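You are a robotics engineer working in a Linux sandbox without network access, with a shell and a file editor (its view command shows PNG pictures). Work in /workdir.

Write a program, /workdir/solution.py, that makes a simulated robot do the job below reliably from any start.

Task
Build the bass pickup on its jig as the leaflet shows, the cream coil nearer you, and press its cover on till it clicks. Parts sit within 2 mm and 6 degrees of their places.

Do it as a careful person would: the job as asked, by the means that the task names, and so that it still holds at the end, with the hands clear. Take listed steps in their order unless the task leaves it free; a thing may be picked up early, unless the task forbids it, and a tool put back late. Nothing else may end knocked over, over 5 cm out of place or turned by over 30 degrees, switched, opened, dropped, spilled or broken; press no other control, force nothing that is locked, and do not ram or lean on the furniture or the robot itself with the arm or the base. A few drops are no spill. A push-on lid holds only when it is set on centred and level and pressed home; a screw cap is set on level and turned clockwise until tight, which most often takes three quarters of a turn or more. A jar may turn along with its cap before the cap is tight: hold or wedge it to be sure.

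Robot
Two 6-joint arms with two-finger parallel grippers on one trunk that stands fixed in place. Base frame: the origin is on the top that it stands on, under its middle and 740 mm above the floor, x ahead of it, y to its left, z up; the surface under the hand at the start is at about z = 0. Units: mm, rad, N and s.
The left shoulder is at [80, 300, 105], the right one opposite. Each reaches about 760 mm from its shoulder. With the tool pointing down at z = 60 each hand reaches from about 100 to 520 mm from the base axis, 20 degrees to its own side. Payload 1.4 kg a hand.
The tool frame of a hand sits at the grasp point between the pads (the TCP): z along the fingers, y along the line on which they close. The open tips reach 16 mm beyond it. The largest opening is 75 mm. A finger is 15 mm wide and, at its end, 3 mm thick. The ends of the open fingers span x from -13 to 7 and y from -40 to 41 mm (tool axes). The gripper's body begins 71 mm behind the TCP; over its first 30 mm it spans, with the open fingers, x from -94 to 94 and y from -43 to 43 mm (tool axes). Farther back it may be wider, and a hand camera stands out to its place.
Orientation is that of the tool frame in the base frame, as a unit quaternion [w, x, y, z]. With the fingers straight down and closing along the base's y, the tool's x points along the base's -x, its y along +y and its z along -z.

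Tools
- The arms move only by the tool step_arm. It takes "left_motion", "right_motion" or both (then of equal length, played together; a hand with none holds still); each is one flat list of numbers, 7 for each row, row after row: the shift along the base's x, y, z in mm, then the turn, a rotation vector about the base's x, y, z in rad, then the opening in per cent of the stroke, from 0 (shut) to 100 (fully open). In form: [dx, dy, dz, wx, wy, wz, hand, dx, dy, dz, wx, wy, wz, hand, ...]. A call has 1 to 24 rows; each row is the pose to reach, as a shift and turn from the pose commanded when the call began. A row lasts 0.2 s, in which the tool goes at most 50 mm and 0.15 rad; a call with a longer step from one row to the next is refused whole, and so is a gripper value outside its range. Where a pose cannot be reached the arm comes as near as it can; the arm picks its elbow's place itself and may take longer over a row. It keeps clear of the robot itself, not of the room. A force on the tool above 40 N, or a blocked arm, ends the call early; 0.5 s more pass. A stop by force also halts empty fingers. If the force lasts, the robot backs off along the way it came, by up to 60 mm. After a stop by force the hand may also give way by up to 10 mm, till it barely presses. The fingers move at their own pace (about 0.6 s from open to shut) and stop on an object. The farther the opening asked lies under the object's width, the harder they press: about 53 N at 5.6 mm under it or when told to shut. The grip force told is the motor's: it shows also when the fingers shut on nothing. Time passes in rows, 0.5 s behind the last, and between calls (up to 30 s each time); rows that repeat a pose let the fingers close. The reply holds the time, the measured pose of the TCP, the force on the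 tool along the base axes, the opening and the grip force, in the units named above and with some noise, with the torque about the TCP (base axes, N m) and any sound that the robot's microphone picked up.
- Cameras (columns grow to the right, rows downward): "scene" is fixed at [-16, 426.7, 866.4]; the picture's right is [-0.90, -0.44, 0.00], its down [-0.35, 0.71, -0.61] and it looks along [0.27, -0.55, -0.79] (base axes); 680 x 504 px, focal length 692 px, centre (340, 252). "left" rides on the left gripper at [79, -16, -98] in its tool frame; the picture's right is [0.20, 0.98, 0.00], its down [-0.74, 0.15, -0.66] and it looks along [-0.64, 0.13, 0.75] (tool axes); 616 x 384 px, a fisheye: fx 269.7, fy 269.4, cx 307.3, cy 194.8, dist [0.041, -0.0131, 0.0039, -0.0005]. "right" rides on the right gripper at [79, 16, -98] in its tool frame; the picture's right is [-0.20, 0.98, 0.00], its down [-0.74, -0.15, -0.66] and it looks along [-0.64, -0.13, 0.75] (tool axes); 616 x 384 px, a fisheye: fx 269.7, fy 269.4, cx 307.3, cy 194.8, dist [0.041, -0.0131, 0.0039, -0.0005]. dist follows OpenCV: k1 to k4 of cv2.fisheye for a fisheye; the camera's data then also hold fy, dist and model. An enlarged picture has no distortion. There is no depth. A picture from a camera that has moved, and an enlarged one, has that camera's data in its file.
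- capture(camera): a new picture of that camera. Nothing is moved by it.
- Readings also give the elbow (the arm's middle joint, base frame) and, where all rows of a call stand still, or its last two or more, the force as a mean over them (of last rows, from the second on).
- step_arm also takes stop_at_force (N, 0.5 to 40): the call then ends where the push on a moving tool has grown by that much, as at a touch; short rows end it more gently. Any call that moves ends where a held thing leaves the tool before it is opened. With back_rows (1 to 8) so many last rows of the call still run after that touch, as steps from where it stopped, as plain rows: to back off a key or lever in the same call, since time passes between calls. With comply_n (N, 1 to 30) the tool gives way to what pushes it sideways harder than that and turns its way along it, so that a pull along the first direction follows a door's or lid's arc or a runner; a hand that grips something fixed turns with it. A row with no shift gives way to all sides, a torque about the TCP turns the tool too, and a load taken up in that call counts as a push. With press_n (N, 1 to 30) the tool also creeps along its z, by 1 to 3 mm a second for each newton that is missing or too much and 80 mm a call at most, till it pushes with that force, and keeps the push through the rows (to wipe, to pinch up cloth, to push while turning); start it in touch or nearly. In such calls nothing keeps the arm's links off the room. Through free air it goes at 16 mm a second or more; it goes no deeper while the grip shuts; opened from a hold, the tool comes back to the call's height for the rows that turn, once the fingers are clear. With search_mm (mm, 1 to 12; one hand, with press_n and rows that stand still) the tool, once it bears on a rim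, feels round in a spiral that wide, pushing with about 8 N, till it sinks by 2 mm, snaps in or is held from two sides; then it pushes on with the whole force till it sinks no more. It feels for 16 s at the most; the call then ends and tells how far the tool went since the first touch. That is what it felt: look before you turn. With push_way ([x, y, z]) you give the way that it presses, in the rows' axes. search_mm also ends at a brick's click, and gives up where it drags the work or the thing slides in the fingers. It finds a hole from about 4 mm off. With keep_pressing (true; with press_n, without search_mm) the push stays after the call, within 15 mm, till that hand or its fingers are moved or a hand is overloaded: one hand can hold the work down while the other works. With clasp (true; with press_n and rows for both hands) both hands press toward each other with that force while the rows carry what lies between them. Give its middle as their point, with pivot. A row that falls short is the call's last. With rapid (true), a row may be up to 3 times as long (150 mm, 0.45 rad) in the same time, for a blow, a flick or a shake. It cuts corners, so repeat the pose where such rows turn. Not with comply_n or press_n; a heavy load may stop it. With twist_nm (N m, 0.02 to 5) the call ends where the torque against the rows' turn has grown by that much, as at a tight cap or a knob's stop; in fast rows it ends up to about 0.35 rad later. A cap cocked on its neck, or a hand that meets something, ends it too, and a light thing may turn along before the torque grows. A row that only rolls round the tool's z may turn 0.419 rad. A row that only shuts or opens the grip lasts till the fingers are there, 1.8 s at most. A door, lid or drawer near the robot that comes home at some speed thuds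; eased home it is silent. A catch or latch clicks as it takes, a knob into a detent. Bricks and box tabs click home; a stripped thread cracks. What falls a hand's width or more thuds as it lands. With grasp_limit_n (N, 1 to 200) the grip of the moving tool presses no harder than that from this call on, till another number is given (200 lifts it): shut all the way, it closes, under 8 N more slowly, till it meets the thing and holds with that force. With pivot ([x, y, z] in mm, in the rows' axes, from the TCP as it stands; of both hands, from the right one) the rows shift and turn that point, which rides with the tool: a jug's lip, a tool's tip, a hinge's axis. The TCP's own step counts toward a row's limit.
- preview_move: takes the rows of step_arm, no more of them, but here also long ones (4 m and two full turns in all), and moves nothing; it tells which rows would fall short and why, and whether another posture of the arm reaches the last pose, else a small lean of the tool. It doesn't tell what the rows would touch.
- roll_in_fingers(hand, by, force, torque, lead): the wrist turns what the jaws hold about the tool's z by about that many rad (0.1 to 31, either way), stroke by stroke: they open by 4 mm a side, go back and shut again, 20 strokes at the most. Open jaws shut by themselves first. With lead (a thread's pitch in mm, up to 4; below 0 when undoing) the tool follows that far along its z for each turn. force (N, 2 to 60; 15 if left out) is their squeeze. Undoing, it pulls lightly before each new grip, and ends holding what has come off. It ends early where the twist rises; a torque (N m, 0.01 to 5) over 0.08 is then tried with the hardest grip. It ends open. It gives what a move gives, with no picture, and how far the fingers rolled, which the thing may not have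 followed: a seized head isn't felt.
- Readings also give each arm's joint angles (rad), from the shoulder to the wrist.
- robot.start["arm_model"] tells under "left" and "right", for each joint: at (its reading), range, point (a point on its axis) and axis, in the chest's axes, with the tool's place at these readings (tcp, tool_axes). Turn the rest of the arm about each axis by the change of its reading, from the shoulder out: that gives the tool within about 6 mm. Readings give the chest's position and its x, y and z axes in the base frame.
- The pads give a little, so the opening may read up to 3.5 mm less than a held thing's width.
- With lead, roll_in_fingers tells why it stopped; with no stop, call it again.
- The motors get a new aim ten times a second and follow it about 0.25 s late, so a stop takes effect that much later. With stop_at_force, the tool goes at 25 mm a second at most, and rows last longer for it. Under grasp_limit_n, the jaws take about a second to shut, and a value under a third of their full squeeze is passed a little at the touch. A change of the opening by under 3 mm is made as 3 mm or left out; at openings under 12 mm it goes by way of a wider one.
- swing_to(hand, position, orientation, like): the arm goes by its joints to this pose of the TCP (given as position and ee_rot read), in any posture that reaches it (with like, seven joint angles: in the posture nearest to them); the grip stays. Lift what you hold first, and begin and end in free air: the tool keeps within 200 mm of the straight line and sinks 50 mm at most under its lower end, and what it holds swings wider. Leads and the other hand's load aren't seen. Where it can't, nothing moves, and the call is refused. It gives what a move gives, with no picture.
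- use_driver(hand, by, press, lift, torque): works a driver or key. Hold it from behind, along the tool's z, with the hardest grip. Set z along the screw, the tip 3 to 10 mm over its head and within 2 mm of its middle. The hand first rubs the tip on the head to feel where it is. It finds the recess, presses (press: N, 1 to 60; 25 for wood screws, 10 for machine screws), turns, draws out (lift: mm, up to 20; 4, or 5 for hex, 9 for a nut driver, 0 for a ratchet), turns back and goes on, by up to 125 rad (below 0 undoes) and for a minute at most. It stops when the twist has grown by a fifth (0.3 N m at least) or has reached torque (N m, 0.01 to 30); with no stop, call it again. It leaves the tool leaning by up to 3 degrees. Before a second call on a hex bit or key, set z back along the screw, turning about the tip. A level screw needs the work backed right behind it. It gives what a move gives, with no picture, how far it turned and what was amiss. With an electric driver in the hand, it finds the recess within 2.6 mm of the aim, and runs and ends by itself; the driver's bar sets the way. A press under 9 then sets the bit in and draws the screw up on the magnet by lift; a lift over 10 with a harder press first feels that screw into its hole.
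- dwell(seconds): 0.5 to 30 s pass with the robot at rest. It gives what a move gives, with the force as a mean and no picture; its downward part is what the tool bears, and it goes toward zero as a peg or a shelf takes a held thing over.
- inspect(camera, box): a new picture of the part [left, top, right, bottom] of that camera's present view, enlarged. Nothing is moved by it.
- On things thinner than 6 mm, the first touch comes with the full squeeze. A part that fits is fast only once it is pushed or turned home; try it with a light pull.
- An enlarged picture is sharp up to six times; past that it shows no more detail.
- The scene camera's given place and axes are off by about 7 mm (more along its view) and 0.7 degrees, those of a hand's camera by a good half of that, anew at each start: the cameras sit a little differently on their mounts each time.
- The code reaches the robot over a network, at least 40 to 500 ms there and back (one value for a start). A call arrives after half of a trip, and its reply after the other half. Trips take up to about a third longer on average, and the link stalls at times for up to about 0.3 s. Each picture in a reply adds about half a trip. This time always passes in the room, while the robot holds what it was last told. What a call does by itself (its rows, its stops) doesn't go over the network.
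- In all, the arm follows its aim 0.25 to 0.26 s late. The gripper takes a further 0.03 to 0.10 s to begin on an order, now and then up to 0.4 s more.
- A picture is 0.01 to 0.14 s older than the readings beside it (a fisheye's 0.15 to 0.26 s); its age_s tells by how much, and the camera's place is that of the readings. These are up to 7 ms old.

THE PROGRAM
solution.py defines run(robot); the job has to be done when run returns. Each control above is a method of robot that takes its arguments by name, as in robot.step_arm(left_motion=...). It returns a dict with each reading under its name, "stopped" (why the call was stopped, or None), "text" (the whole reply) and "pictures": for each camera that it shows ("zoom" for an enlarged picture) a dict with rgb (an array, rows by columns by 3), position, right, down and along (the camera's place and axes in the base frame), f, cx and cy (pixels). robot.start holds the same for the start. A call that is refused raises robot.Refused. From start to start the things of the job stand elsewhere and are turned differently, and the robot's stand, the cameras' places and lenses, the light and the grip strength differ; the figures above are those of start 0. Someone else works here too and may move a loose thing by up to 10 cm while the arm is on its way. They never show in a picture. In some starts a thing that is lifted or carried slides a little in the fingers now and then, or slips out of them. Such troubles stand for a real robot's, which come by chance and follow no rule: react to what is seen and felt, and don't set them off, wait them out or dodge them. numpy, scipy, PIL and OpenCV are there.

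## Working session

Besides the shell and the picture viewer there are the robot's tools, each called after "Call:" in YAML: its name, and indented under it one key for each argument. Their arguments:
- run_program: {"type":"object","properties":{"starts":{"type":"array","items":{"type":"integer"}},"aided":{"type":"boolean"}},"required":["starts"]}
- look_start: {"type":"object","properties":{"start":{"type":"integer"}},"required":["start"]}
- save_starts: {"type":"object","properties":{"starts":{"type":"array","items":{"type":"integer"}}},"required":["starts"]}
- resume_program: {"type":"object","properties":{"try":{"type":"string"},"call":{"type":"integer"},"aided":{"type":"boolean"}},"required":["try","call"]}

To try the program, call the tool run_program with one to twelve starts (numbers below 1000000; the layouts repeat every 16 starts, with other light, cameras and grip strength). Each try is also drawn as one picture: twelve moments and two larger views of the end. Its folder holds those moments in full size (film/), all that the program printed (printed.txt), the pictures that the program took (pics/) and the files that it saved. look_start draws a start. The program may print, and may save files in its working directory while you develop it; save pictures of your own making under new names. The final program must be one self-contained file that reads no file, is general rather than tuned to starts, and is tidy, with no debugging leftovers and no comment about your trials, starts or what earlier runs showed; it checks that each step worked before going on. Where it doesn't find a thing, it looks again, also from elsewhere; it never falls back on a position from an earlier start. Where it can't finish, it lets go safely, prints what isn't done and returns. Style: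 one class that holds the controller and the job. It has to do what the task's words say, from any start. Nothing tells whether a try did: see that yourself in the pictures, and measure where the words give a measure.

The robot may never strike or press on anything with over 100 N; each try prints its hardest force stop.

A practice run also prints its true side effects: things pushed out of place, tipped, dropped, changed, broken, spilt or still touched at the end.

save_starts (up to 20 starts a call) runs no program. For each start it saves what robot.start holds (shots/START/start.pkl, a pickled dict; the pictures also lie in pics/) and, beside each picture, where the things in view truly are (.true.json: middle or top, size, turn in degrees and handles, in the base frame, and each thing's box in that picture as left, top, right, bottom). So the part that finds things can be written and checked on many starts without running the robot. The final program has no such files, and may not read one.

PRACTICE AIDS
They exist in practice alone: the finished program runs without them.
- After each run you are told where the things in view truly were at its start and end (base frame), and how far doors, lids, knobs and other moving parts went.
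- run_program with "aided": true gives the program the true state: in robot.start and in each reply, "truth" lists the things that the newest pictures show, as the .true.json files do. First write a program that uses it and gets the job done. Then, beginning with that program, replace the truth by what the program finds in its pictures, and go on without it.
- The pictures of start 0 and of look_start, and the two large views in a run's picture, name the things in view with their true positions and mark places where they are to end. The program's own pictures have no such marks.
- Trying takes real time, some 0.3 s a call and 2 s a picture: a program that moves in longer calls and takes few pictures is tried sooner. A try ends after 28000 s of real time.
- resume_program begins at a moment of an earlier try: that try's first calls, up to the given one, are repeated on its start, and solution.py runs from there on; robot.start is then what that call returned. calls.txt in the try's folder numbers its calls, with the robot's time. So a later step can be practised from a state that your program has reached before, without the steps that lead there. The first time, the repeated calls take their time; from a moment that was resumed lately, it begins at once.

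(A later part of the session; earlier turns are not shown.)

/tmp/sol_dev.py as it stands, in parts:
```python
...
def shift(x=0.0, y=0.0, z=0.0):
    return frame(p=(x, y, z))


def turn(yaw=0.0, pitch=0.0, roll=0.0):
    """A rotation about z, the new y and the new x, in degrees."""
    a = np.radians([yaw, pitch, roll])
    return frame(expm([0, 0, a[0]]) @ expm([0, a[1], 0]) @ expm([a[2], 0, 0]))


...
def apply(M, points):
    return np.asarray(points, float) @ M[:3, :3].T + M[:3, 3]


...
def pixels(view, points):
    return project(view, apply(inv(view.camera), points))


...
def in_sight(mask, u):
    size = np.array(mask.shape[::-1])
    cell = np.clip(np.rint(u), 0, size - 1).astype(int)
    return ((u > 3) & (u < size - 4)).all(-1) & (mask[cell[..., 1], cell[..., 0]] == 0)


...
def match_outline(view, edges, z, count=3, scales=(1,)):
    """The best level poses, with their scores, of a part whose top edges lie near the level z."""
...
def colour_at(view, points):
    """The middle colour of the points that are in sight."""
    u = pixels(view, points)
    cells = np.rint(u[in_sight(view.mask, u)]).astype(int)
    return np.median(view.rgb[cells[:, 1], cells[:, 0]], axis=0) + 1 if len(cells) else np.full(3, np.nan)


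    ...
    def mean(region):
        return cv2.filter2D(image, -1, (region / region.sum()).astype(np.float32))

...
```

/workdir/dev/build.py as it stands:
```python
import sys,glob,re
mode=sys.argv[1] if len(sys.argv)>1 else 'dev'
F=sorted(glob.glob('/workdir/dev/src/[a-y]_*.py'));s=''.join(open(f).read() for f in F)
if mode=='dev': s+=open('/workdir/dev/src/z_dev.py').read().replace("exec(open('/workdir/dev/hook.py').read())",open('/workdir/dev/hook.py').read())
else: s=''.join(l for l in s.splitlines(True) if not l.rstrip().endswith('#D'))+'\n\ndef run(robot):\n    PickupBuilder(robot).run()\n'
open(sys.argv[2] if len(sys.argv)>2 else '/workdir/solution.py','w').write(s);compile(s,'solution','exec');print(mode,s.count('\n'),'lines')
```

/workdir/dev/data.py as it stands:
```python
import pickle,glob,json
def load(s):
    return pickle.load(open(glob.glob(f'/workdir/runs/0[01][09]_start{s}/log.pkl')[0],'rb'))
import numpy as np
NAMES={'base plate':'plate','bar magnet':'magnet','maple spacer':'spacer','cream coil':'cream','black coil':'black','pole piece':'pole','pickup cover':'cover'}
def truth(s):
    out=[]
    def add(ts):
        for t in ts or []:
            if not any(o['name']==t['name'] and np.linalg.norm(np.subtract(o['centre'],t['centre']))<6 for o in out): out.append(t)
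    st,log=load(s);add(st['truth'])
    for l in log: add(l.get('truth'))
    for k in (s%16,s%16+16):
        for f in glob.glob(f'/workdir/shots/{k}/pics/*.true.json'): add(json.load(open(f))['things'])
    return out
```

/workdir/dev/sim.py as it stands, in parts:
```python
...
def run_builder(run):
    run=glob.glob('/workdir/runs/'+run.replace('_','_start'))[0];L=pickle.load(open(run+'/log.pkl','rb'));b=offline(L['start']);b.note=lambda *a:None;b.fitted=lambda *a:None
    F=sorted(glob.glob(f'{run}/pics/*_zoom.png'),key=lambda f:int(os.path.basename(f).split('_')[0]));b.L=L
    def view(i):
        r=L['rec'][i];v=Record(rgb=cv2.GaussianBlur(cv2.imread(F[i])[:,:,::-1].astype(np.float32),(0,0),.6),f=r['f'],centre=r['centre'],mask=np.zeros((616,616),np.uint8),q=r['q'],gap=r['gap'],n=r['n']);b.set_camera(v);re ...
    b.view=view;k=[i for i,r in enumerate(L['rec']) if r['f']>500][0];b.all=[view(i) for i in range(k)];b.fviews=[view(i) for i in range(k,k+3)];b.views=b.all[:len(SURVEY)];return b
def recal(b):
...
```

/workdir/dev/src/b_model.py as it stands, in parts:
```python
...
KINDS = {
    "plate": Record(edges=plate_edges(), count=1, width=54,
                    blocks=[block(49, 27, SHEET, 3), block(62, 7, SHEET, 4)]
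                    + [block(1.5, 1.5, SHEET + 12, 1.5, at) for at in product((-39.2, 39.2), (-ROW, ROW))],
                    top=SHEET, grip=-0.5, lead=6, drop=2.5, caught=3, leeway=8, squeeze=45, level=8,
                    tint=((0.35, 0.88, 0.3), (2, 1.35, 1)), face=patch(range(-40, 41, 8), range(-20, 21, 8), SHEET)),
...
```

```bash
cd /workdir; grep -h -E "TOUCH|cal " runs/015_*/notes.txt; grep -v "  fit" runs/015_start65/notes.txt | head -90 | cut -c1-170
```

```text
42 cal 10 [-0.08  0.23  0.76  0.31 -1.13] [-4.82  4.65 -0.06] [ 263.59 -133.44] 0.92
54 TOUCH 0,0: 18.14 0,62: -0.03 100,0: -0.34
42 cal 10 [ 0.24  0.56  1.82 -0.35 -2.23] [-1.37  2.87  3.17] [256.81 -83.89] 1.22
58 TOUCH 0,0: 17.99 0,-62: 0.88 0,62: -0.59 -100,0: 1.84
42 cal 10 [-0.07  0.24 -1.53  0.31  5.57] [-1.23  2.49 -7.33] [ 273.84 -129.05] 1.23
58 TOUCH 0,0: 18.18 0,62: -0.49 -100,0: 2.16 100,0: -0.83
42 cal 10 [-0.13 -0.39 -2.69  2.3  -3.63] [ 0.56  3.9  -9.24] [ 281.74 -139.32] 0.76
58 TOUCH 0,0: 17.60 0,62: -0.61 -100,0: 0.14 100,0: 0.55
42 cal 10 [0.05 0.33 0.62 0.55 2.53] [-6.25  4.33  0.53] [ 263.91 -131.37] 1.19
58 TOUCH 0,0: 17.86 0,-62: 1.59 -100,0: 1.22 100,0: -0.89
42 cal 10 [-0.44  0.88  1.31  1.97  1.97] [-1.74  1.89  1.94] [ 260.03 -134.75] 1.07
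58 TOUCH 0,0: 17.35 0,-62: -0.17 0,62: -0.81 100,0: -0.67
38 fingers 0.99
40 fingers 0.98
42 fingers 0.95
42 cal 10 [-0.08  0.23  0.76  0.31 -1.13] [-4.82  4.65 -0.06] [ 263.59 -133.44] 0.92
42 mat 7535.21 270 [ 414. -132.]
42 found plate [ 161.6  -194.47    1.63    0.55] [ 154.22 -207.71    0.35    0.06]
42 found cover [ 184.7  -338.39    0.24    0.45] [ 198.06 -351.97   -0.73    0.15]
42 found black coil [131.46 -39.42   1.18   0.49] [122.57 -54.04  -0.64   0.12]
42 found cream coil [292.06 -21.21   3.55   0.51] [309.99 -25.91   4.52   0.13]
42 found magnet [371.76 -15.14  13.93   0.45] [ 571.54 -105.8    14.9     0.24]
42 found spacer [ 460.03 -133.78   16.31    0.62] [ 426.52 -133.84   15.98    0.59] [378.41 316.25  15.47   0.35]
42 poles 373,-357,12:0.68 186,-60,12:0.60 393,81,12:0.54 314,-276,12:0.53 500,-187,12:0.51 494,-362,12:0.49 497,-219,12:0.48 505,-117,12:0.45 225,117,12:0.32 552,-303,4:0
54 TOUCH 0,0: 18.14 0,62: -0.03 100,0: -0.34
54 == plate [ 161.6  -194.47    1.63] 0.26 94.10
54 plan 3.16 9.95 61.31 70 0.62
61 down [0.72 1.08 0.59] [-1.   0.2  2.6]
62 grip 53.10 40.90
62 grasp [ 0.    0.63 -0.   -0.1  -0.   -0.03]
66 aim [ 0.88 -0.48 38.81 -0.29 -0.36 -0.6 ] 1.17
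68 aim [-0.09 -0.31  9.55  0.19  0.22  0.25] 0.53
69 touch [ 0.67  0.69  6.26 -0.04  0.3   0.44] [ 0.4 -0.3  0. ]
70 at [-0.16  0.3   0.48 -0.15  0.38  0.12] 0.42 [ 0.3 -0.5  4.4]
71 vis 0.93
74 SEAT [ 0.25  0.05  0.77 -0.29 -0.11  0.14] 0.32 1.00 [0.96 0.97 0.97 0.66]
74 == magnet [371.76 -15.14  13.93] 0.31 120.80
74 plan 0.24 0.31 89.74 28 0.00
81 down [1.4  0.14 2.32] [ 0.1 -0.8  0.7]
82 down [-1.08 -0.87 -1.83] [2.5 2.1 0.2]
83 down [ 0.14  0.25 -0.34] [2.6 3.1 0.4]
84 grip 11.20 32.90
84 grasp [ 0.    1.95  0.    0.49  0.   -0.13]
88 aim [ 1.49  0.84 32.78  0.47  2.12  0.24] 1.53
90 aim [-0.31 -0.43  9.79 -0.56  1.03  0.04] 0.46
92 aim [-0.1  -0.45  6.   -0.04  0.04  0.01] 0.46
93 touch [-0.42 -0.23  2.8   0.04  0.12  0.01] [-0.8  0.1  0.6]
94 at [ 0.17 -0.62  0.    0.04 -0.2   0.17] 0.40 [-0.2  0.9  3.6]
95 vis -0.25
100 SEAT [-0.47 -0.16 -1.29 -0.49  0.61 -0.14] 0.49 1.71 [0.91 0.91 0.68 0.67]
100 SETBACK the magnet is 0.5 mm beside and 1.7 mm over its seat
100 == magnet [ 263.48 -133.22   18.91] 0.79 153.30
100 plan 0.86 0.79 89.95 28 0.00
107 down [-0.08  0.34 -0.3 ] [-0.2  0.3  1. ]
108 grip 11.20 35.80
108 grasp [ 0.   -0.52  0.   -0.24 -0.   -0.51]
112 aim [ 1.01  0.58 35.61 -0.31 -0.61  0.45] 1.06
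114 aim [-1.3   1.66  5.8   0.1   0.2   0.11] 1.72
116 aim [ 0.41 -0.68  7.63 -0.32 -0.06 -0.31] 0.86
117 touch [-0.22  0.49  1.83 -0.24  0.02 -0.14] [-0.4 -0.6  0. ]
118 at [-0.46 -0.08 -0.85 -0.08  0.18  0.18] 0.00 [0.4 0.7 4.2]
119 vis -2.31
124 SEAT [-0.79  0.01 -1.16 -0.27  0.44 -0.15] 0.81 1.45 [0.94 0.95 0.95 0.72]
124 SETBACK the magnet is 0.8 mm beside and 1.4 mm over its seat
124 == magnet [ 263.65 -132.9    19.04] 0.52 181.80
124 plan 1.32 0.52 89.94 28 0.00
131 down [-1.1  -1.53  1.09] [0.3 0.6 1.2]
132 down [ 0.58  0.37 -0.08] [0.7 0.3 0.2]
133 grip 11.20 32.80
133 grasp [ 0.    0.5   0.    0.06  0.   -0.07]
137 aim [ 0.7  -0.82 36.52 -0.86 -0.31  0.2 ] 0.94
139 aim [-1.31  1.43  6.04  0.41  0.22 -0.14] 1.52
141 aim [ 1.39 -0.76  7.62 -0.49 -0.07 -0.08] 1.40
143 aim [-1.66  0.67  6.09  0.01 -0.04 -0.1 ] 1.67
144 touch [ 0.21 -0.25  2.52  0.09  0.04 -0.1 ] [0.5 0.1 0.1]
145 at [-0.05 -0.37 -0.44 -0.08  0.2  -0.42] 0.00 [1.2 1.9 6.7]
146 vis -0.48
151 SEAT [-0.25 -0.08 -0.85 -0.54  0.41 -0.36] 0.29 1.15 [0.79 0.79 0.79 0.88]
151 == spacer [ 460.03 -133.78   16.31] 1.27 215.20
151 plan 0.49 1.27 89.67 21.00 0.00
156 SETBACK the spacer is not where it was seen
156 == spacer [ 426.52 -133.84   15.98] 1.29 219.70
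156 plan 0.49 1.29 89.67 21.00 0.00
163 down [-0.52 -0.65  0.12] [-0.2  0.3  0.9]
164 grip 3.80 37.60
164 grasp [ 0.    0.14  0.    0.17 -0.    0.31]
168 aim [ 1.04  1.99 37.72 -0.63  0.22  0.71] 2.42
170 aim [-0.63  0.41  6.56  0.26 -0.08 -0.33] 0.65
171 touch [ 0.12 -0.08  1.56  0.1  -0.24 -0.33] [-0.1 -0.6  0.4]
172 at [-0.43 -0.33  0.05 -0.07 -0.4  -0.33] 0.00 [-1.6  0.   3.6]
173 vis 0.30
178 SEAT [ 0.71  0.09  1.   -1.95 -0.24 -0.28] 0.73 1.23 [0.94 0.94 0.93 0.95]
203 mat 7835.64 270 [ 414. -132.]
203 found cover [ 184.81 -338.38    0.44    0.41] [ 197.96 -352.29   -0.79    0.14]
203 found black coil [131.56 -38.99   1.32   0.48] [122.12 -55.39   1.94   0.12]
203 found cream coil [292.02 -21.53   3.21   0.53] [309.94 -26.21   4.48   0.15]
203 found spacer [ 286.07 -131.99   17.27    0.66] [ 460.23 -134.21   15.5     0.62]
203 poles 373,-357,12:0.69 186,-59,12:0.60 314,-277,12:0.59 393,80,12:0.58 500,-186,12:0.50 497,-218,12:0.47 494,-362,12:0.45 506,-117,12:0.44 552,-317,4:0.30 225,118,12:
203 == spacer [ 286.07 -131.99   17.27] 3.84 286.60
203 plan 5.45 3.84 89.87 13.00 0.00
209 down [-0.4  -0.33  0.42] [-0.6 -1.3  5.7]
210 grip 3.80 36.90
```

```bash
cd /workdir; for s in 67 72; do echo "--- $s"; awk '/== spacer/{p=1} /== black/{p=0} p' runs/015_start$s/notes.txt | grep -v -E "  fit|found|poles|mat " | cut -c1-130; done
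```

```text
--- 67
146 == spacer [ 498.36 -115.72   15.69] 1.97 270.60
146 plan 0.48 1.97 -88.10 21.00 0.00
154 down [ 0.43 -0.67  1.81] [-1.6 -0.5  0.2]
155 down [ 0.6  -0.15  0.78] [0.4 0.8 0.3]
156 down [-0.01 -0.15 -0.04] [-0.9  0.   0.2]
157 grip 3.80 33.00
157 grasp [-0.   -1.03  0.   -0.39 -0.   -0.31]
162 aim [-1.72 -0.02 34.78 -0.75  0.12 -0.53] 1.74
164 aim [ 0.51  0.67  6.43  0.12 -0.23  0.33] 0.87
166 aim [ 0.18  0.17  6.2  -0.08 -0.09  0.23] 0.30
167 touch [-1.24  0.49  2.72 -0.07 -0.09  0.15] [1.1 1.2 4.4]
168 at [-1.47 -0.63  1.34 -0.4   0.24 -0.25] 0.00 [0.2 0.9 5.3]
169 vis 1.36
174 SEAT [ 1.21  0.61  0.05 -0.91 -1.62 -0.36] 1.24 1.05 [0.87 0.84 0.83 0.81]
174 == spacer [ 465.45 -116.43   14.62] 1.27 318.60
174 plan 0.49 1.27 -88.69 21.00 0.00
182 down [ 0.33 -0.75 -1.03] [0.7 0.2 0.1]
183 down [-0.16 -0.57 -0.93] [-0.9  1.1 -0.5]
184 down [ 0.14  1.11 -0.94] [-0.3  0.  -0.1]
185 down [-0.76 -0.88  1.15] [-1.5  0.1 -0.8]
186 grip 3.80 33.20
186 grasp [ 0.   -0.83  0.   -0.06  0.    0.08]
191 aim [ 1.33  0.03 35.52 -0.09 -0.28 -0.83] 1.37
193 aim [-1.42  1.17  8.19  0.21  0.2   0.5 ] 1.47
195 aim [ 0.25 -0.09  6.74 -0.04 -0.03  0.2 ] 0.26
196 touch [-0.1   0.03  2.66 -0.04 -0.03  0.04] [ 0.2 -0.1  4.5]
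197 at [-0.71  0.01  1.7  -0.12  0.22 -0.36] 0.00 [-0.7  0.7  4.9]
198 vis 1.59
200 aim [ 0.54  0.2   4.94 -0.07 -0.2   0.55] 0.56
202 aim [-0.24  0.38  5.35  0.17  0.06  0.16] 0.48
203 touch [-0.71 -0.12  2.3   0.34  0.21 -0.  ] [-0.9 -0.9 -0.3]
204 at [-0.89  0.21  1.   -0.07  0.31 -0.24] 0.00 [0.  0.7 6.3]
205 vis -0.22
210 SEAT [ 0.74  0.    0.62 -1.13 -0.18 -0.86] 0.78 0.78 [0.84 0.88 0.88 0.73]
--- 72
107 == spacer [ 478.48 -141.9    15.41] 1.33 189.70
107 plan 0.49 1.33 89.24 21.00 0.00
112 SETBACK the spacer is not where it was seen
112 == spacer [ 444.27 -141.54   15.45] 1.28 195.70
112 plan 0.49 1.28 89.18 21.00 0.00
117 SETBACK the spacer is not where it was seen
142 == spacer [ 478.61 -141.22   14.82] 1.74 244.60
142 plan 0.50 1.74 -90.62 21.00 0.00
148 down [0.13 0.91 0.9 ] [0.7 0.6 1. ]
149 down [-0.06 -0.26 -0.23] [-1.8  0.4  0.3]
150 grip 4.00 37.30
150 grasp [ 0.   -1.09  0.   -0.1  -0.   -0.04]
155 aim [-2.12 -0.63 38.08 -0.22  0.19 -0.63] 2.14
157 aim [ 2.25  0.88  7.03  0.08 -0.3   0.29] 2.27
159 aim [-0.26  0.26  6.8  -0.02 -0.08  0.28] 0.42
160 touch [-1.12  0.14  0.5   0.23 -0.01  0.05] [-1.4 -0.2  0.5]
161 at [-1.33 -0.39 -0.89  0.22 -0.17 -0.27] 0.00 [0.7 1.2 6.9]
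162 vis -0.49
167 SEAT [ 1.56 -0.08  0.21 -1.12 -1.1  -0.19] 1.58 0.92 [1.   0.87 0.84 0.84]
167 == spacer [ 444.36 -141.08   14.87] 1.24 298.00
167 plan 0.49 1.24 89.38 21.00 0.00
174 down [-1.38  1.76  1.6 ] [-1.4 -1.7  0.6]
175 down [0.31 1.06 0.73] [0.6 0.8 0.1]
176 down [-0.   -1.16 -1.93] [2.6 1.  0.5]
177 down [ 0.14  0.69 -0.34] [-1.3 -0.1 -1.1]
178 grip 4.00 37.10
178 grasp [ 0.    0.93  0.    0.11 -0.    0.04]
182 aim [-4.08  1.94 37.08 -0.03 -0.11 -0.07] 4.08
184 aim [ 2.85 -1.02  8.05  0.09 -0.07 -0.36] 2.86
186 aim [ 1.17  0.04  6.81 -0.07 -0.36  0.27] 1.19
187 touch [-0.85  1.13  1.52  0.03  0.03 -0.13] [-1.3  0.6  1.5]
188 at [-2.59  0.04 -0.15 -0.2   0.45 -0.14] 0.00 [1.  0.7 5.6]
189 vis 0.31
194 SEAT [ 0.31 -0.4   0.61 -0.61 -0.62  0.17] 0.50 1.01 [0.57 0.56 0.56 0.51]
194 SETBACK the spacer does not show in its seat
219 == spacer [ 263.37 -139.73   16.74] 1.56 380.50
219 plan 6.18 1.56 89.96 13.00 0.00
225 down [1.55 0.09 0.27] [ 0.9 -0.2  1.2]
226 down [ 0.84 -0.11 -0.32] [0.9 0.7 4.1]
227 grip 4.00 36.70
227 grasp [-0.   -0.45  0.    0.09 -0.    0.37]
231 aim [-0.85 -1.8  37.54 -0.91  0.62 -0.89] 2.34
233 aim [-0.46  0.23  4.81  0.61 -0.22  0.62] 0.60
234 touch [-0.73  0.23  0.95  0.36 -0.31  0.05] [ 0.4  0.6 -0.6]
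235 at [-0.01  0.15 -3.72  0.06 -0.   -0.04] 0.00 [0.9 0.4 5.7]
236 vis -3.82
241 SEAT [-0.22 -0.26  0.02 -1.08 -0.13  0.37] 0.48 0.14 [0.9  0.84 0.84 0.83]
```

```bash
cd /workdir; python3 dev/show.py 015_67 -s530 166 169 172 174 72_x 2>/dev/null; python3 dev/show.py 015_67 -s530 -b130,100,490,460 166 169 174 015_72 159 162 167
```

```text
(no output)
```

View /workdir/v/s.png

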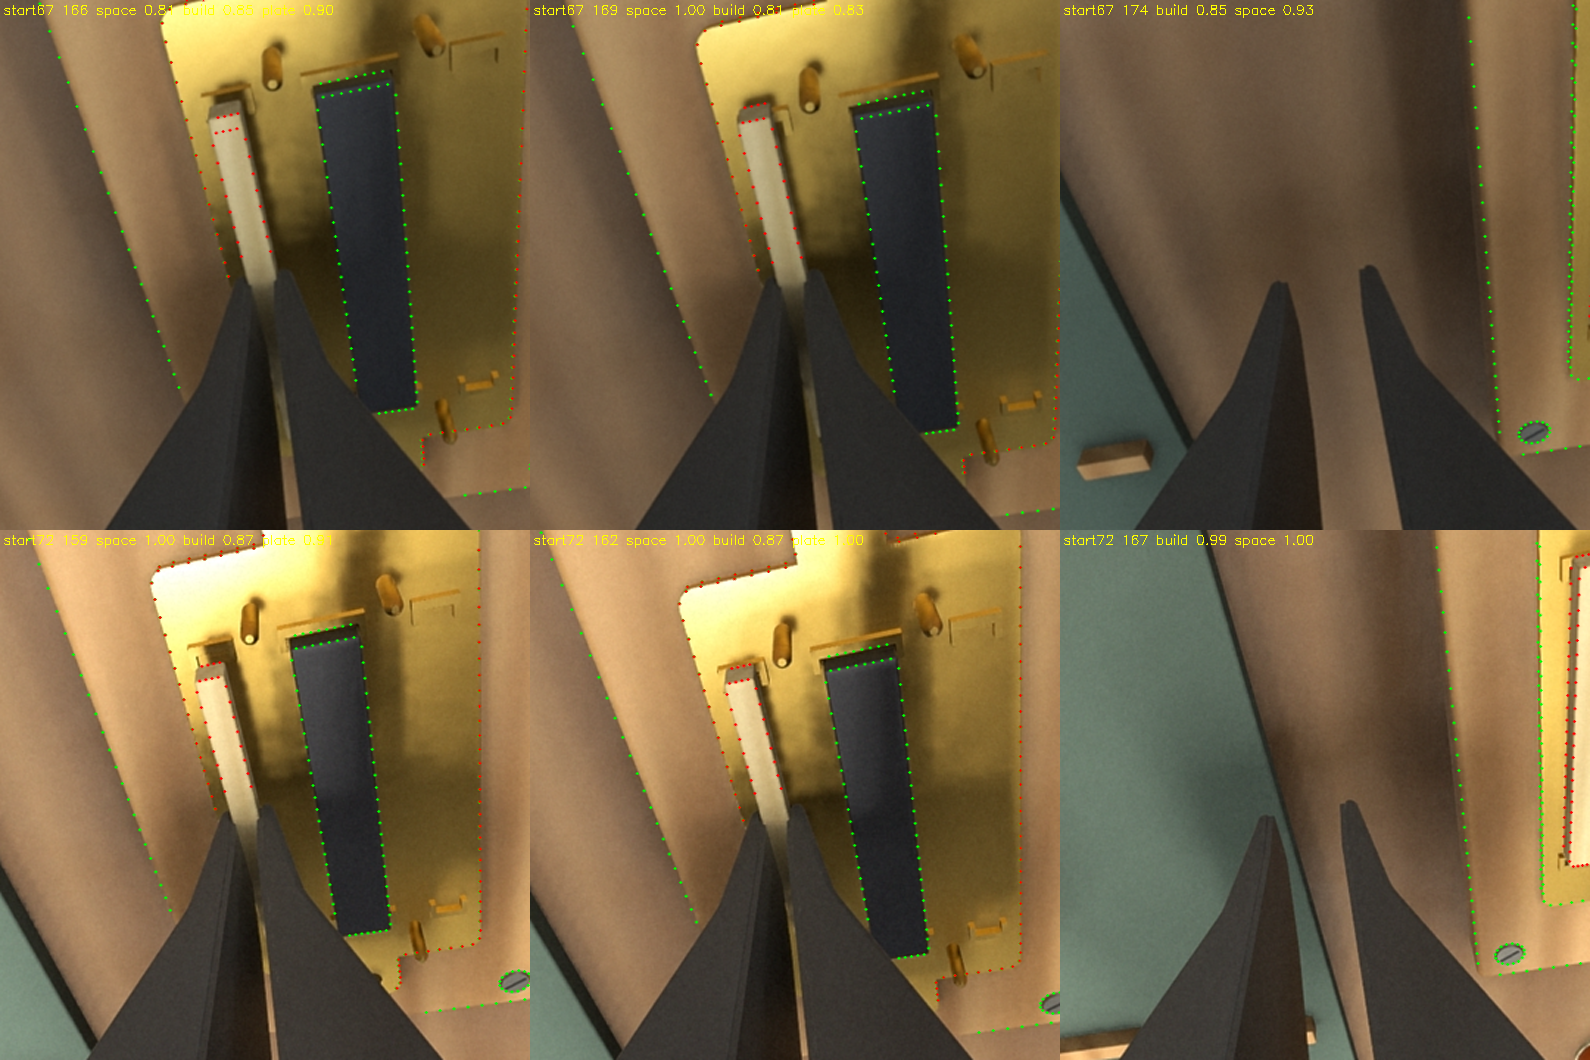

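```bash
cd /workdir; ls shots/0/pics; head -c 900 shots/0/pics/*scene.true.json; echo; grep -n -i "search_mm" -r dev/*.py runs/*/calls.txt | head -5; ls runs/015_start67 | head; sed -n 165,170p runs/015_start67/calls.txt | cut -c1-200
```

```text
000_left.json
000_left.png
000_left.true.json
000_right.json
000_right.png
000_right.true.json
000_scene.json
000_scene.png
000_scene.true.json
{"time_s": 0.0, "things": [{"name": "base plate", "centre": [242.0, 90.0, 20.0], "size": [124.0, 54.0, 14.0], "yaw": 85.0, "tilt": 0, "foot_top_z": [13.0, 27.0], "box": [232, 359, 305, 434]}, {"name": "bar magnet", "centre": [324.0, 36.0, 18.0], "size": [68.0, 12.0, 6.0], "yaw": -90.0, "tilt": 0, "foot_top_z": [15.0, 21.0], "box": [222, 319, 255, 360]}, {"name": "maple spacer", "centre": [413.0, -82.0, 18.0], "size": [68.0, 5.0, 6.0], "yaw": -90.0, "tilt": 0, "foot_top_z": [15.0, 21.0], "box": [216, 242, 243, 275]}, {"name": "maple spacer", "centre": [379.0, -82.0, 18.0], "size": [68.0, 5.0, 6.0], "yaw": -90.0, "tilt": 0, "foot_top_z": [15.0, 21.0], "box": [235, 249, 261, 284]}, {"name": "cream coil", "centre": [252.0, 71.0, 7.0], "size": [88.0, 22.0, 13.0], "yaw": -64.0, "tilt": 0, "foot_top_z": [0.0, 13.0], "box": [264, 353, 280, 370]}, {"name": "black coil", "centre": [64.0, -106.0, 7
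calls.txt
film
film.png
log.pkl
notes.txt
pics
printed.txt
solution.py
165 305.1 s step_arm
166 305.4 s inspect
167 307.3 s step_arm
168 312.7 s step_arm
169 313.0 s inspect
170 314.7 s step_arm
```

```bash
cd /workdir; awk '/== black/{p++} p==1' runs/015_start67/notes.txt | cut -c1-130; awk '/== spacer/{p++} p==1' runs/015_start72/notes.txt | cut -c1-130;  python3 dev/show.py 015_67 -s530 -b60,60,560,560 222 230 234 015_72 112 015_74 200 015_70 100
```

```text
210 == black coil [309.14  80.32   1.25] 1.11 382.80
210 plan 0.90 10.26 90.31 38 0.00
213   fit black coil 0.99 190 [ 2.26  2.33  2.36 -0.62 -0.42  0.02]
215   fit black coil 0.99 192 [ 0.09 -0.03  1.04 -0.17 -0.17 -0.1 ]
217 down [0.99 0.08 2.37] [1.5 1.  1.1]
218 down [-0.1  -0.17 -0.16] [1.3 1.  0.4]
219 grip 20.60 31.20
219 grasp [-0.    0.69  0.    0.01 -0.    0.15]
220   fit black coil 0.99 160 [-0.16  0.05 -0.25 -0.03  0.24  0.22]
223   fit black coil 0.94 159 [ 0.06  0.03 -0.09  0.02 -0.    0.03]
223   fit build 0.85 282
223   fit plate 0.81 86 [ 0.01 -0.19  0.    0.   -0.    0.11]
223 aim [-2.96 -0.34 29.15 -0.97  0.92 -0.34] 3.03
225   fit black coil 0.98 159 [ 0.05 -0.   -0.03  0.07 -0.04  0.01]
225   fit build 0.82 277
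225   fit plate 0.70 90 [ 0.01 -0.23  0.    0.   -0.    0.12]
225 aim [ 1.14  0.16 10.76  0.   -0.16  0.2 ] 1.18
227   fit black coil 0.97 160 [ 0.02  0.   -0.03  0.07 -0.02 -0.01]
227   fit build 0.80 279
227   fit plate 0.73 90 [ 0.02 -0.21  0.   -0.   -0.    0.12]
227 aim [ 1.13  0.14 10.76  0.22 -0.15 -0.06] 1.14
228 touch [-0.04  0.72  5.78  0.23 -0.16 -0.14] [-0.8  0.   0.8]
229 at [-0.33 -0.21  1.19 -0.    0.1  -0.24] 0.00 [0.2 1.4 3. ]
230   fit black coil 0.98 160 [ 0.11 -0.03 -0.14  0.08  0.97  0.03]
230   fit build 0.82 284
230   fit plate 0.90 100 [-0.02 -0.24  0.01  0.   -0.    0.14]
230 vis 1.35
233   fit build 0.82 278
233   fit black coil 0.94 192 [-0.29 -0.13  1.53 -0.22 -1.81 -0.02]
233   fit black coil 0.93 192 [ 0.02 -0.01  0.03 -0.03 -0.02 -0.  ]
233   fit black coil 0.94 192 [-0.21 -0.14 -0.38 -0.2  -1.87 -0.02]
233   fit black coil 0.93 192 [-0.   -0.01 -0.01 -0.03 -0.   -0.  ]
233   fit black coil 0.94 192 [-0.14 -0.16 -2.3  -0.2  -1.91 -0.02]
233   fit black coil 0.93 192 [-0.02 -0.   -0.04 -0.02  0.   -0.  ]
233   fit black coil 0.58 187 [-0.56 -1.04 -1.35 -1.21  1.61  0.88]
233   fit black coil 0.55 187 [-0.03 -0.02 -0.05 -0.16  0.07  0.02]
233 SEAT [-0.27 -0.14  1.55 -0.25 -1.83 -0.02] 0.30 3.01 [0.93 0.93 0.93 0.55]
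238 press 8 [1.07 0.19 1.48] [ 0.5  2.2 11.4]
240   fit build 0.85 315
240   fit black coil 0.96 132 [ 0.16  0.05  1.62  0.61 -1.24 -0.08]
240   fit black coil 0.96 132 [ 0.04  0.01  0.05  0.04 -0.05 -0.  ]
240   fit black coil 0.96 132 [ 0.24  0.01 -0.22  0.53 -1.31 -0.08]
240   fit black coil 0.96 132 [ 0.02  0.01 -0.    0.05 -0.06 -0.  ]
240   fit black coil 0.96 133 [ 0.31  0.01 -2.13  0.53 -1.39 -0.09]
240   fit black coil 0.96 132 [-0.    0.01 -0.04  0.05 -0.03 -0.  ]
240   fit black coil 0.95 132 [ 0.51 -0.13 -3.83  0.04 -1.61 -0.11]
240   fit black coil 0.95 132 [-0.01  0.01 -0.09 -0.01 -0.08 -0.01]
240 SEAT [ 0.19  0.05  1.66  0.65 -1.28 -0.08] 0.21 2.78 [0.96 0.96 0.96 0.95]
240 SETBACK the black coil is 0.2 mm beside and 2.8 mm over its seat
107 == spacer [ 478.48 -141.9    15.41] 1.33 189.70
107 plan 0.49 1.33 89.24 21.00 0.00
110   fit spacer 1.00 60 [ 1.24  1.09  1.01 -0.46 -0.38  0.33]
112   fit spacer 1.00 60 [ 0.88 -0.44 -0.27  0.08 -0.3   0.07]
112 SETBACK the spacer is not where it was seen
```

View /workdir/v/s.png

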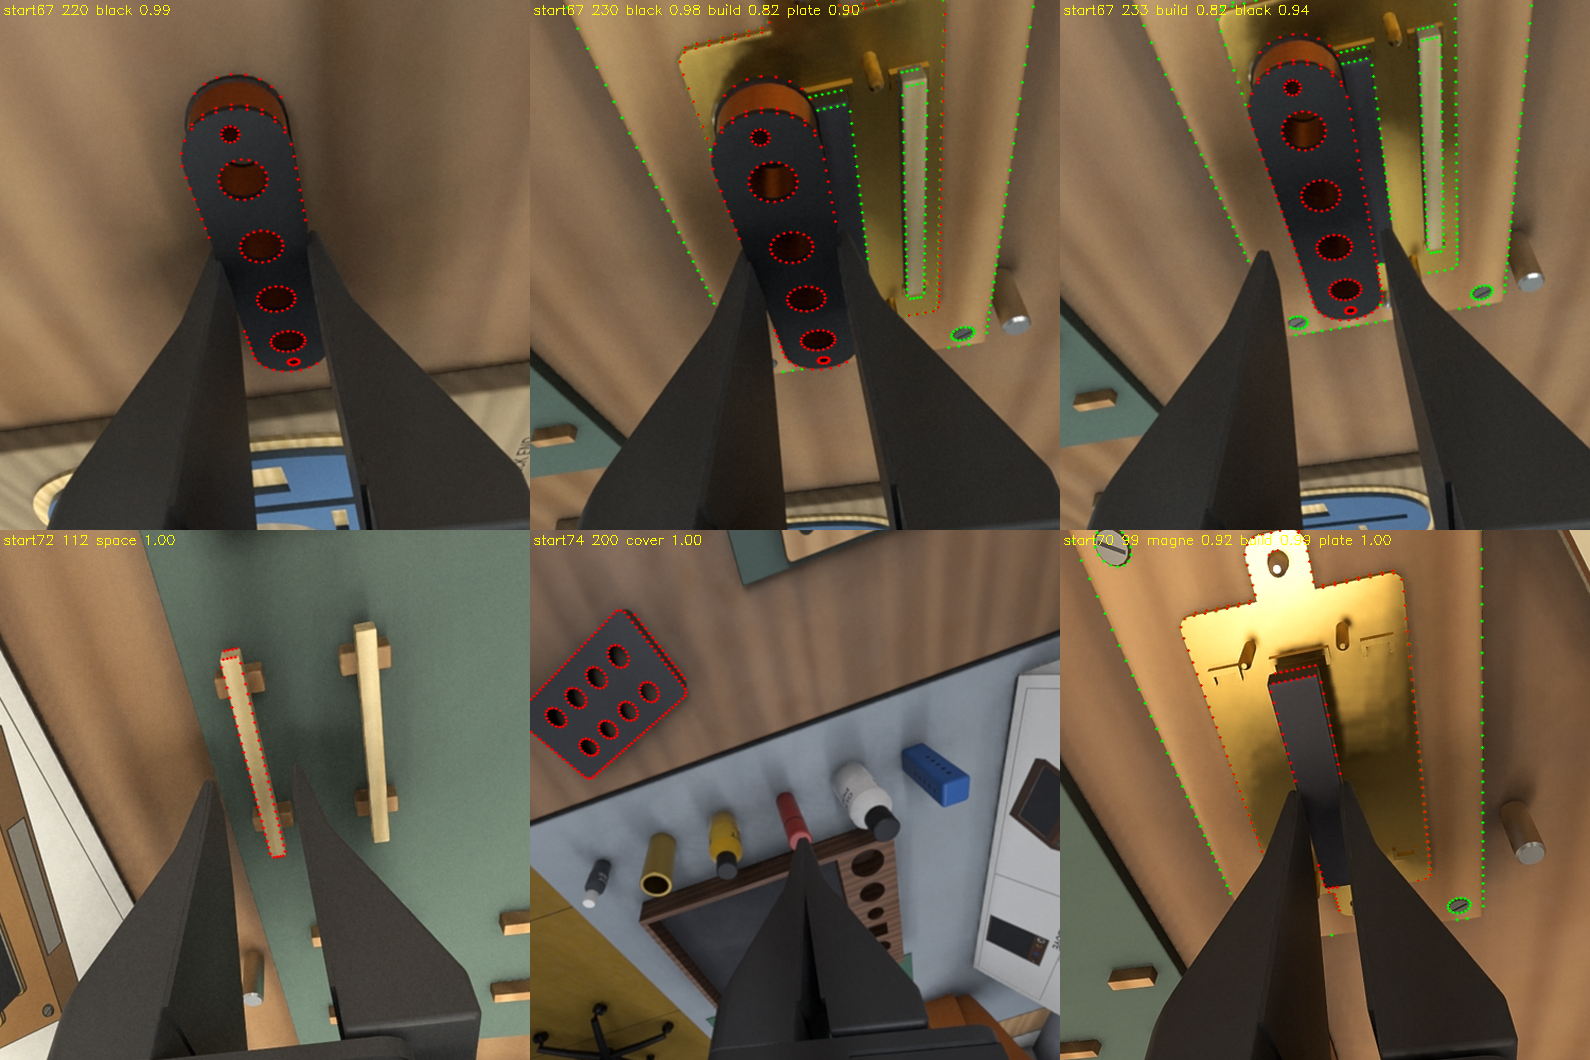

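```bash
cd /workdir; awk '/== spacer/{p++} p==1' runs/015_start67/notes.txt | grep -E "fit spacer" | head -12| cut -c1-100; awk '/== magnet/{p++} p==1' runs/015_start67/notes.txt | cut -c1-100; for s in 65 67 70 72 74 77; do awk '/== plate/{p=1} /== magnet/{p=0} p' runs/015_start$s/notes.txt | grep -E "down|grip|at |SEAT|vis" | cut -c1-75 | tr '\n' '|' ; echo; done;  python3 dev/show.py 015_67 -s400 -b130,100,490,460 150 153 158 162
```

```text
150   fit spacer 1.00 60 [-0.57  0.9  -0.46 -0.31 -0.25 -0.77]
152   fit spacer 1.00 60 [ 0.34 -0.13 -1.43  0.11 -0.48 -0.06]
158   fit spacer 0.81 24 [ 0.22 -0.    0.01  0.03  0.02 -0.  ]
162   fit spacer 0.81 24 [-0.    0.05 -0.02 -0.06 -0.02 -0.07]
164   fit spacer 0.81 24 [-0.01 -0.02 -0.    0.06 -0.    0.05]
166   fit spacer 0.81 24 [ 0.01 -0.   -0.01  0.02 -0.    0.02]
169   fit spacer 0.80 24 [-0.03 -0.04 -0.    0.09 -0.    0.09]
169   fit spacer 0.76 24 [ 0.57 -0.04 -0.17  0.17  0.56  0.09]
169   fit spacer 1.00 26 [-1.51 -0.06 -0.25  0.21  0.03  0.12]
174   fit spacer 0.93 84 [ 0.62  0.06 -1.35 -0.58 -0.79 -0.64]
174   fit spacer 0.93 84 [ 0.06 -0.1  -0.11 -0.04 -0.36 -0.03]
174   fit spacer 0.86 84 [-0.34  0.27 -1.37 -0.78 -0.68 -0.66]
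80 == magnet [ 501.7  -271.38   14.15] 1.60 150.10
80 plan 0.70 1.60 92.02 28 0.00
83   fit magnet 0.50 72 [-1.8  -4.24  0.39  0.43 -0.2  -0.49]
83   fit magnet 0.66 69 [ 0.09 -0.1  -0.51  0.04 -0.01  0.04]
83   fit magnet 0.75 51 [ 0.14 -0.05 -0.36  0.18 -0.29  0.11]
83 plan 54.02 0.45 91.71 28 0.00
85   fit magnet 0.73 41 [ 0.26 -0.03  0.03  0.15 -0.04  0.06]
85   fit magnet 0.70 60 [ 0.89 -0.01 -0.14  0.03  0.03  0.01]
85   fit magnet 0.70 72 [-0.18  0.07  0.6   0.03  0.13 -0.  ]
85   fit magnet 0.60 52 [-0.09  0.01  0.02 -0.   -0.01  0.04]
85   fit magnet 0.72 60 [-0.02  0.03  0.37 -0.11 -0.05  0.01]
85   fit magnet 0.68 72 [-0.21  0.09  0.55  0.24  0.34 -0.02]
87   fit magnet 0.67 41 [-0.41 -0.76  0.   -0.04 -0.15 -0.9 ]
89 down [0.11 0.24 3.8 ] [3.  1.3 5.3]
90 down [-0.21 -0.04  2.44] [-3.1 -0.8  6.8]
91 down [-0.35 -0.15  2.04] [ 2.5  2.4 11.9]
92 down [-0.62 -0.09  1.91] [ 1.9  2.5 14.7]
93 grip 0.00 19.50
94 SETBACK the fingers did not close on the magnet
120 mat 7437.39 270 [ 450.1 -114.1]
120   fit mat 0.57 86 [ 2.24  1.6   0.07  0.   -0.    0.99]
120   fit cover 1.00 281 [ 0.04 -0.04 -0.1  -0.03 -0.01  0.02]
120   fit cover 0.74 265 [ 0.03 -0.05 -0.12 -0.06  0.03 -0.01]
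120   fit cover 0.70 281 [-0.54  3.08 -1.19  0.53  0.09  0.51]
120 found cover [ 312.93 -243.13   -3.08    0.51] [ 318.56 -223.86   -2.14    0.14]
120 found black coil [309.14  80.32   1.25   0.53] [308.93  62.32   1.89   0.12]
120 found cream coil [ 134.13 -151.22    1.83    0.46] [ 118.11 -162.67    0.97    0.14]
120   fit magnet 0.71 88 [ 0.3   1.64 -2.98 -0.21  0.05  0.13]
120 found magnet [408.24   0.14  13.69   0.49] [ 502.03 -270.9    15.16    0.25]
120   fit spacer 0.26 46 [-0.45 -0.73  1.22  0.02  0.08  0.23]
120   fit spacer 0.92 51 [-0.21 -0.56  0.55  0.09  0.05  0.13]
120 found spacer [ 498.36 -115.72   15.69    0.64] [ 465.45 -116.43   14.62    0.57] [303.21 296.73 
120 poles 214,-184,12:0.64 327,-317,12:0.59 205,-24,12:0.58 171,-323,12:0.54 284,-186,4:0.49 415,-35
61 down [0.72 1.08 0.59] [-1.   0.2  2.6]|62 grip 53.10 40.90|70 at [-0.16  0.3   0.48 -0.15  0.38  0.12] 0.42 [ 0.3 -0.5  4.4]|71 vis 0.93|74 SEAT [ 0.25  0.05  0.77 -0.29 -0.11  0.14] 0.32 1.00 [0.96 0.97 0.97 0.6|
65 down [0.46 0.42 0.01] [0.7 1.4 4.7]|66 grip 52.80 42.40|76 at [ 0.12 -0.09  0.44  0.2  -0.19 -0.21] 0.62 [-0.6  1.7  3.7]|77 vis 0.52|80 SEAT [ 0.22  0.31  0.62 -0.02  0.05 -0.08] 0.38 0.68 [0.96 0.94 0.95 0.5|
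65 down [1.9  1.33 2.54] [-3.4 -2.3 -0.9]|66 down [-1.01 -0.6  -1.14] [1.1 0.7 0. ]|67 down [ 0.24  0.13 -0.12] [-1.2 -1.4 -0.9]|68 grip 53.00 39.30|78 at [ 0.47 -0.    0.74  0.06 -0.14  0.1 ] 0.83 [-2.3 -0.5  2.5]|79 vis 0.74|82 SEAT [-0.07  0.24  0.52 -0.3   0.05  0.1 ] 0.32 0.71 [0.99 0.89 0.7  0.5|
65 down [1.1  0.78 1.24] [-0.2 -0.1  2. ]|66 down [ 0.11  0.72 -0.21] [-0.2  2.2  7.9]|67 grip 53.00 40.70|77 at [-0.22 -0.24  0.87 -0.13 -0.16 -0.22] 0.83 [-1.2 -0.2  2.7]|78 vis 0.65|81 SEAT [-0.22  0.02  0.47 -0.03  0.02 -0.16] 0.29 0.51 [0.99 0.99 0.76 0.5|
65 down [-0.36  0.98  0.36] [-0.3  1.3  0.2]|66 grip 53.00 39.80|76 at [-0.3   0.02  0.85  0.18  0.04  0.12] 1.25 [1.7 1.5 2.6]|77 vis 1.24|80 SEAT [ 0.27  0.05  0.81 -0.15 -0.09  0.18] 0.36 0.96 [1.   1.   1.   0.6|
65 down [-0.37  1.19 -0.12] [-1.  -1.4 -0.4]|66 grip 53.00 43.60|74 at [-0.58 -0.69  0.9   0.14 -0.24 -0.22] 1.46 [-2.2 -1.2  2.4]|75 vis 1.35|78 SEAT [-0.08  0.25  0.51 -0.08 -0.01 -0.16] 0.38 0.56 [0.99 0.94 0.78 0.5|
```

View /workdir/v/s.png

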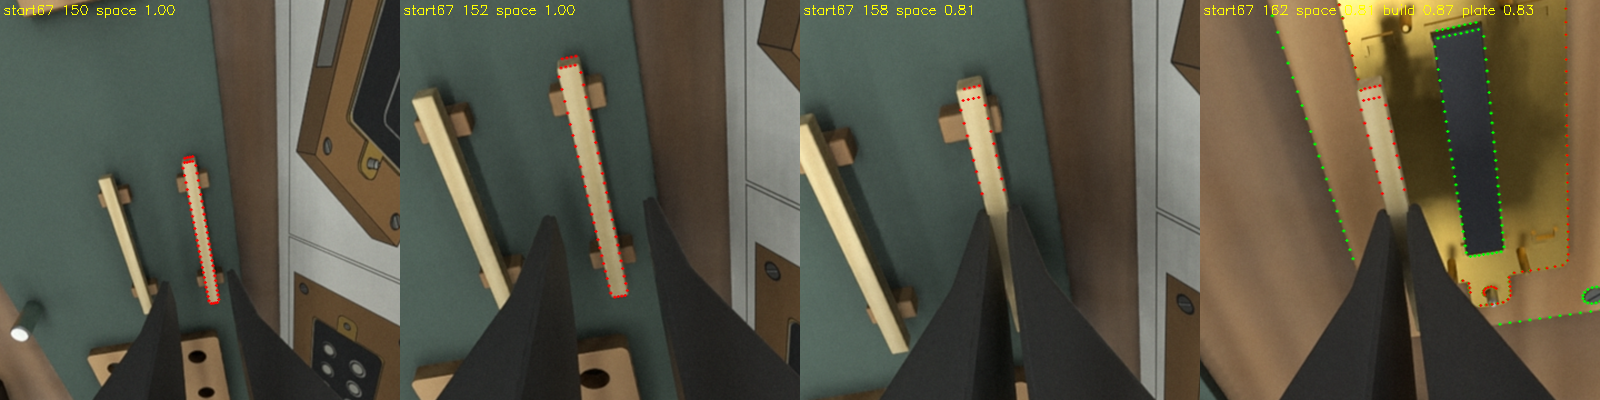

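```bash
cd /workdir; grep -h "found magnet" runs/015_*/notes.txt | cut -c1-110; cat dev/sim.py | head -60; cat dev/tf.py
```

```text
42 found magnet [371.76 -15.14  13.93   0.45] [ 571.54 -105.8    14.9     0.24]
42 found magnet [ 501.7  -271.38   14.15    0.28] [548.17 -58.56  18.51   0.26]
120 found magnet [408.24   0.14  13.69   0.49] [ 502.03 -270.9    15.16    0.25]
42 found magnet [382.76 -12.21  15.24   0.54] [ 577.46 -122.9    14.44    0.26]
315 found magnet [ 276.48 -129.7    17.96    0.62] [ 577.25 -124.01   15.01    0.26]
42 found magnet [390.72 -22.03  14.61   0.55] [ 564.2  -139.68   15.3     0.28]
42 found magnet [372.61 -13.72  14.28   0.48] [ 562.97 -102.36   13.39    0.21]
42 found magnet [370.36 -18.78  13.72   0.52] [571.18  10.33  13.36   0.33]
141 found magnet [ 265.73 -137.43   18.07    0.64] [ 571.83 -125.71   13.86    0.31]
227 found magnet [ 262.84 -133.97   16.45    0.7 ] [570.62  10.    14.     0.3 ]
302 found magnet [ 262.26 -134.89   17.46    0.69] [ 572.91 -126.29   13.18    0.29]
# offline helpers: a builder without a robot
import sys,os,subprocess,glob,json;sys.path.insert(0,'/workdir/dev')
subprocess.run(['python3','/workdir/dev/build.py','dev','/tmp/sol_dev.py'],stdout=subprocess.DEVNULL);exec(compile(open('/tmp/sol_dev.py').read(),'/tmp/sol_dev.py','exec'))
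import data
os.chdir('/tmp')
class Fake:
    Refused=Exception
    def __init__(s,st): s.start=st
def offline(st):
    b=Hook(Fake(st));b.out=sys.stdout;return b
TR=pickle.load(open('/workdir/dev/truth.pkl','rb'))
def old_builder(s):
    """builder with the old survey logs, calibrated"""
    st,log=data.load(s);b=offline(st);b.note=lambda *a:None;b.fitted=lambda *a:None;b.all=[];b.fviews=[]
    for l in log:
        if l.get('kind') in('survey','cal','finger'):
            b.take_in(l['reading']);v=make_view(l['pic']);v.q,v.gap,v.n=b.q,b.gap,-1;b.set_camera(v);(b.fviews if l['kind']=='finger' else b.all).append(v)
    b.views=b.all[:9];return b
def run_builder(run):
    run=glob.glob('/workdir/runs/'+run.replace('_','_start'))[0];L=pickle.load(open(run+'/log.pkl','rb'));b=offline(L['start']);b.note=lambda *a:None;b.fitted=lambda *a:None
    F=sorted(glob.glob(f'{run}/pics/*_zoom.png'),key=lambda f:int(os.path.basename(f).split('_')[0]));b.L=L
    def view(i):
        r=L['rec'][i];v=Record(rgb=cv2.GaussianBlur(cv2.imread(F[i])[:,:,::-1].astype(np.float32),(0,0),.6),f=r['f'],centre=r['centre'],mask=np.zeros((616,616),np.uint8),q=r['q'],gap=r['gap'],n=r['n']);b.set_camera(v);return v
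    b.view=view;k=[i for i,r in enumerate(L['rec']) if r['f']>500][0];b.all=[view(i) for i in range(k)];b.fviews=[view(i) for i in range(k,k+3)];b.views=b.all[:len(SURVEY)];return b
def recal(b):
    it=iter(b.all[len(b.views):]);fv=iter(b.fviews if len(b.fviews)==3 else [b.fviews[k] for k in(4,1,0)]);n=[len(b.all)-len(b.views)]
    def look(box=WIDE):
        v=next(fv) if box==FINGERS else next(it);b.gap=v.gap;return v
    def wr(p):
        n[0]-=1;return n[0]>=0
    b.look=look;b.travel=lambda p:None;b.set_opening=lambda w:None;b.within_reach=wr;b.find_jig();b.calibrate()
    for k in('look','travel','set_opening','within_reach'): del b.__dict__[k]
    return b
def true_things(s):
    out=[]
    for t in TR[32+s%16]:
        if t['name'] in NAMES:
            k=NAMES[t['name']];c=np.array(t['centre']);P=shift(c[0],c[1],t['foot_top_z'][0])@turn(t['yaw'])
            if k=='pole' and c[2]<6: P=shift(c[0],c[1],4.75)@turn(t['yaw'],90)@shift(z=-12)
            out.append(new_thing(k,P))
    return out
def report(b,s):
    T=true_things(s);mid=lambda t:apply(t.pose,(0,0,12 if t.kind=='pole' else 0));o=[]
    d=np.median([mid(b.parts(k)[0])-mid([t for t in T if t.kind==k][0]) for k in('magnet','cover','mat') if b.parts(k)],0)*[1,1,0]
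    ok=lambda p,t:p.kind==t.kind and norm((mid(p)-mid(t)-d)[:2])<15
    for t in T:
        m=[p for p in b.things if ok(p,t)]
        if not m: o.append('MISS %s %d,%d'%(t.kind,*t.pose[:2,3]))
        elif t.kind=='pole' and abs(mid(m[0])[2]-mid(t)[2])>3: o.append('LEVEL %d,%d'%(*t.pose[:2,3],))
    o+=['false %s %d,%d,%d:%.2f'%(p.kind,*mid(p),p.rating) for p in b.things[4:] if not any(ok(p,t) for t in T)]
    print(s,s%16,*['%s %.2f'%(k[:3],min(p.rating for p in b.parts(k))) for k in('plate','cover','black coil','cream coil','magnet','spacer') if b.parts(k)],'pole',np.array([p.rating for p in b.parts('pole') if any(ok(p,t) for t in T)][-3:]),*o,flush=True)
exec(open('/workdir/dev/sim.py').read())
for a in sys.argv[1:]:
    b=recal(run_builder(a));t=time.time();b.find_parts();report(b,int(a.split('_')[1]))
print('%.0fs'%(time.time()-t))
```

```bash
cd /workdir; python3 dev/show.py 015_67 -raw -s400 $(python3 - <<'E'
import pickle
L=pickle.load(open('/workdir/runs/015_start67/log.pkl','rb'))
print(*[r['n'] for r in L['rec'][:11]])
E
) 83; cat > /tmp/a.py <<'E'
exec(open('/workdir/dev/sim.py').read())
b=recal(run_builder('015_67'))
P=shift(408.2,0.1,14)@turn(-89)
for v in b.views:
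    vis=in_sight(v.mask,pixels(v,apply(P,KINDS['magnet'].edges[:,:3]))).mean()
    if vis>.3:
        c=colour_at(v,apply(P,KINDS['magnet'].face))/b.wood
        print(v.n,vis,[c.mean(),c[1]/c[0],c[2]/c[1]],[(round(s,2),np.round(p[:2,3])) for s,p in match_outline(v,KINDS['magnet'].edges,21,5)])
E
python3 /tmp/a.py
```

```text
8 0.421875 [np.float64(0.7023656603183349), np.float64(1.2769939699470563), np.float64(1.4477272099079772)] [(np.float64(0.57), array([ 499., -116.])), (np.float64(0.56), array([ 466., -117.])), (np.float64(0.55), array([550., -58.])), (np.float64(0.53), array([560., -27.])), (np.float64(0.52), array([566.,  -7.]))]
10 1.0 [np.float64(0.6020610538654113), np.float64(1.295136691443348), np.float64(1.421934846297397)] [(np.float64(0.54), array([566., -31.])), (np.float64(0.49), array([525.,  96.])), (np.float64(0.48), array([554., 135.])), (np.float64(0.48), array([572., -18.])), (np.float64(0.48), array([294., -44.]))]
12 1.0 [np.float64(0.5912707429975318), np.float64(1.2800375225811287), np.float64(1.4477875855737476)] [(np.float64(0.53), array([564., -30.])), (np.float64(0.52), array([553., -57.])), (np.float64(0.52), array([570., -17.])), (np.float64(0.51), array([ 509., -110.])), (np.float64(0.51), array([559., -44.]))]
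16 0.3671875 [np.float64(0.6324576540780867), np.float64(1.2870248664896318), np.float64(1.4410411695353926)] [(np.float64(0.54), array([393., 233.])), (np.float64(0.53), array([331., 173.])), (np.float64(0.53), array([392., 300.])), (np.float64(0.53), array([301., 234.])), (np.float64(0.5), array([345., 172.]))]
18 0.5546875 [np.float64(0.5131793198747515), np.float64(1.3528127802488068), np.float64(1.3875013273562047)] [(np.float64(0.47), array([ 515., -248.])), (np.float64(0.44), array([ 195., -355.])), (np.float64(0.44), array([ 280., -247.])), (np.float64(0.43), array([ 217., -127.])), (np.float64(0.43), array([ 289., -123.]))]
20 1.0 [np.float64(0.5589035232918892), np.float64(1.2743389276359758), np.float64(1.4410223353208391)] [(np.float64(0.51), array([ 282., -246.])), (np.float64(0.49), array([ 286., -227.])), (np.float64(0.47), array([395.,  -2.])), (np.float64(0.45), array([-45.,   5.])), (np.float64(0.45), array([ 292., -124.]))]
```

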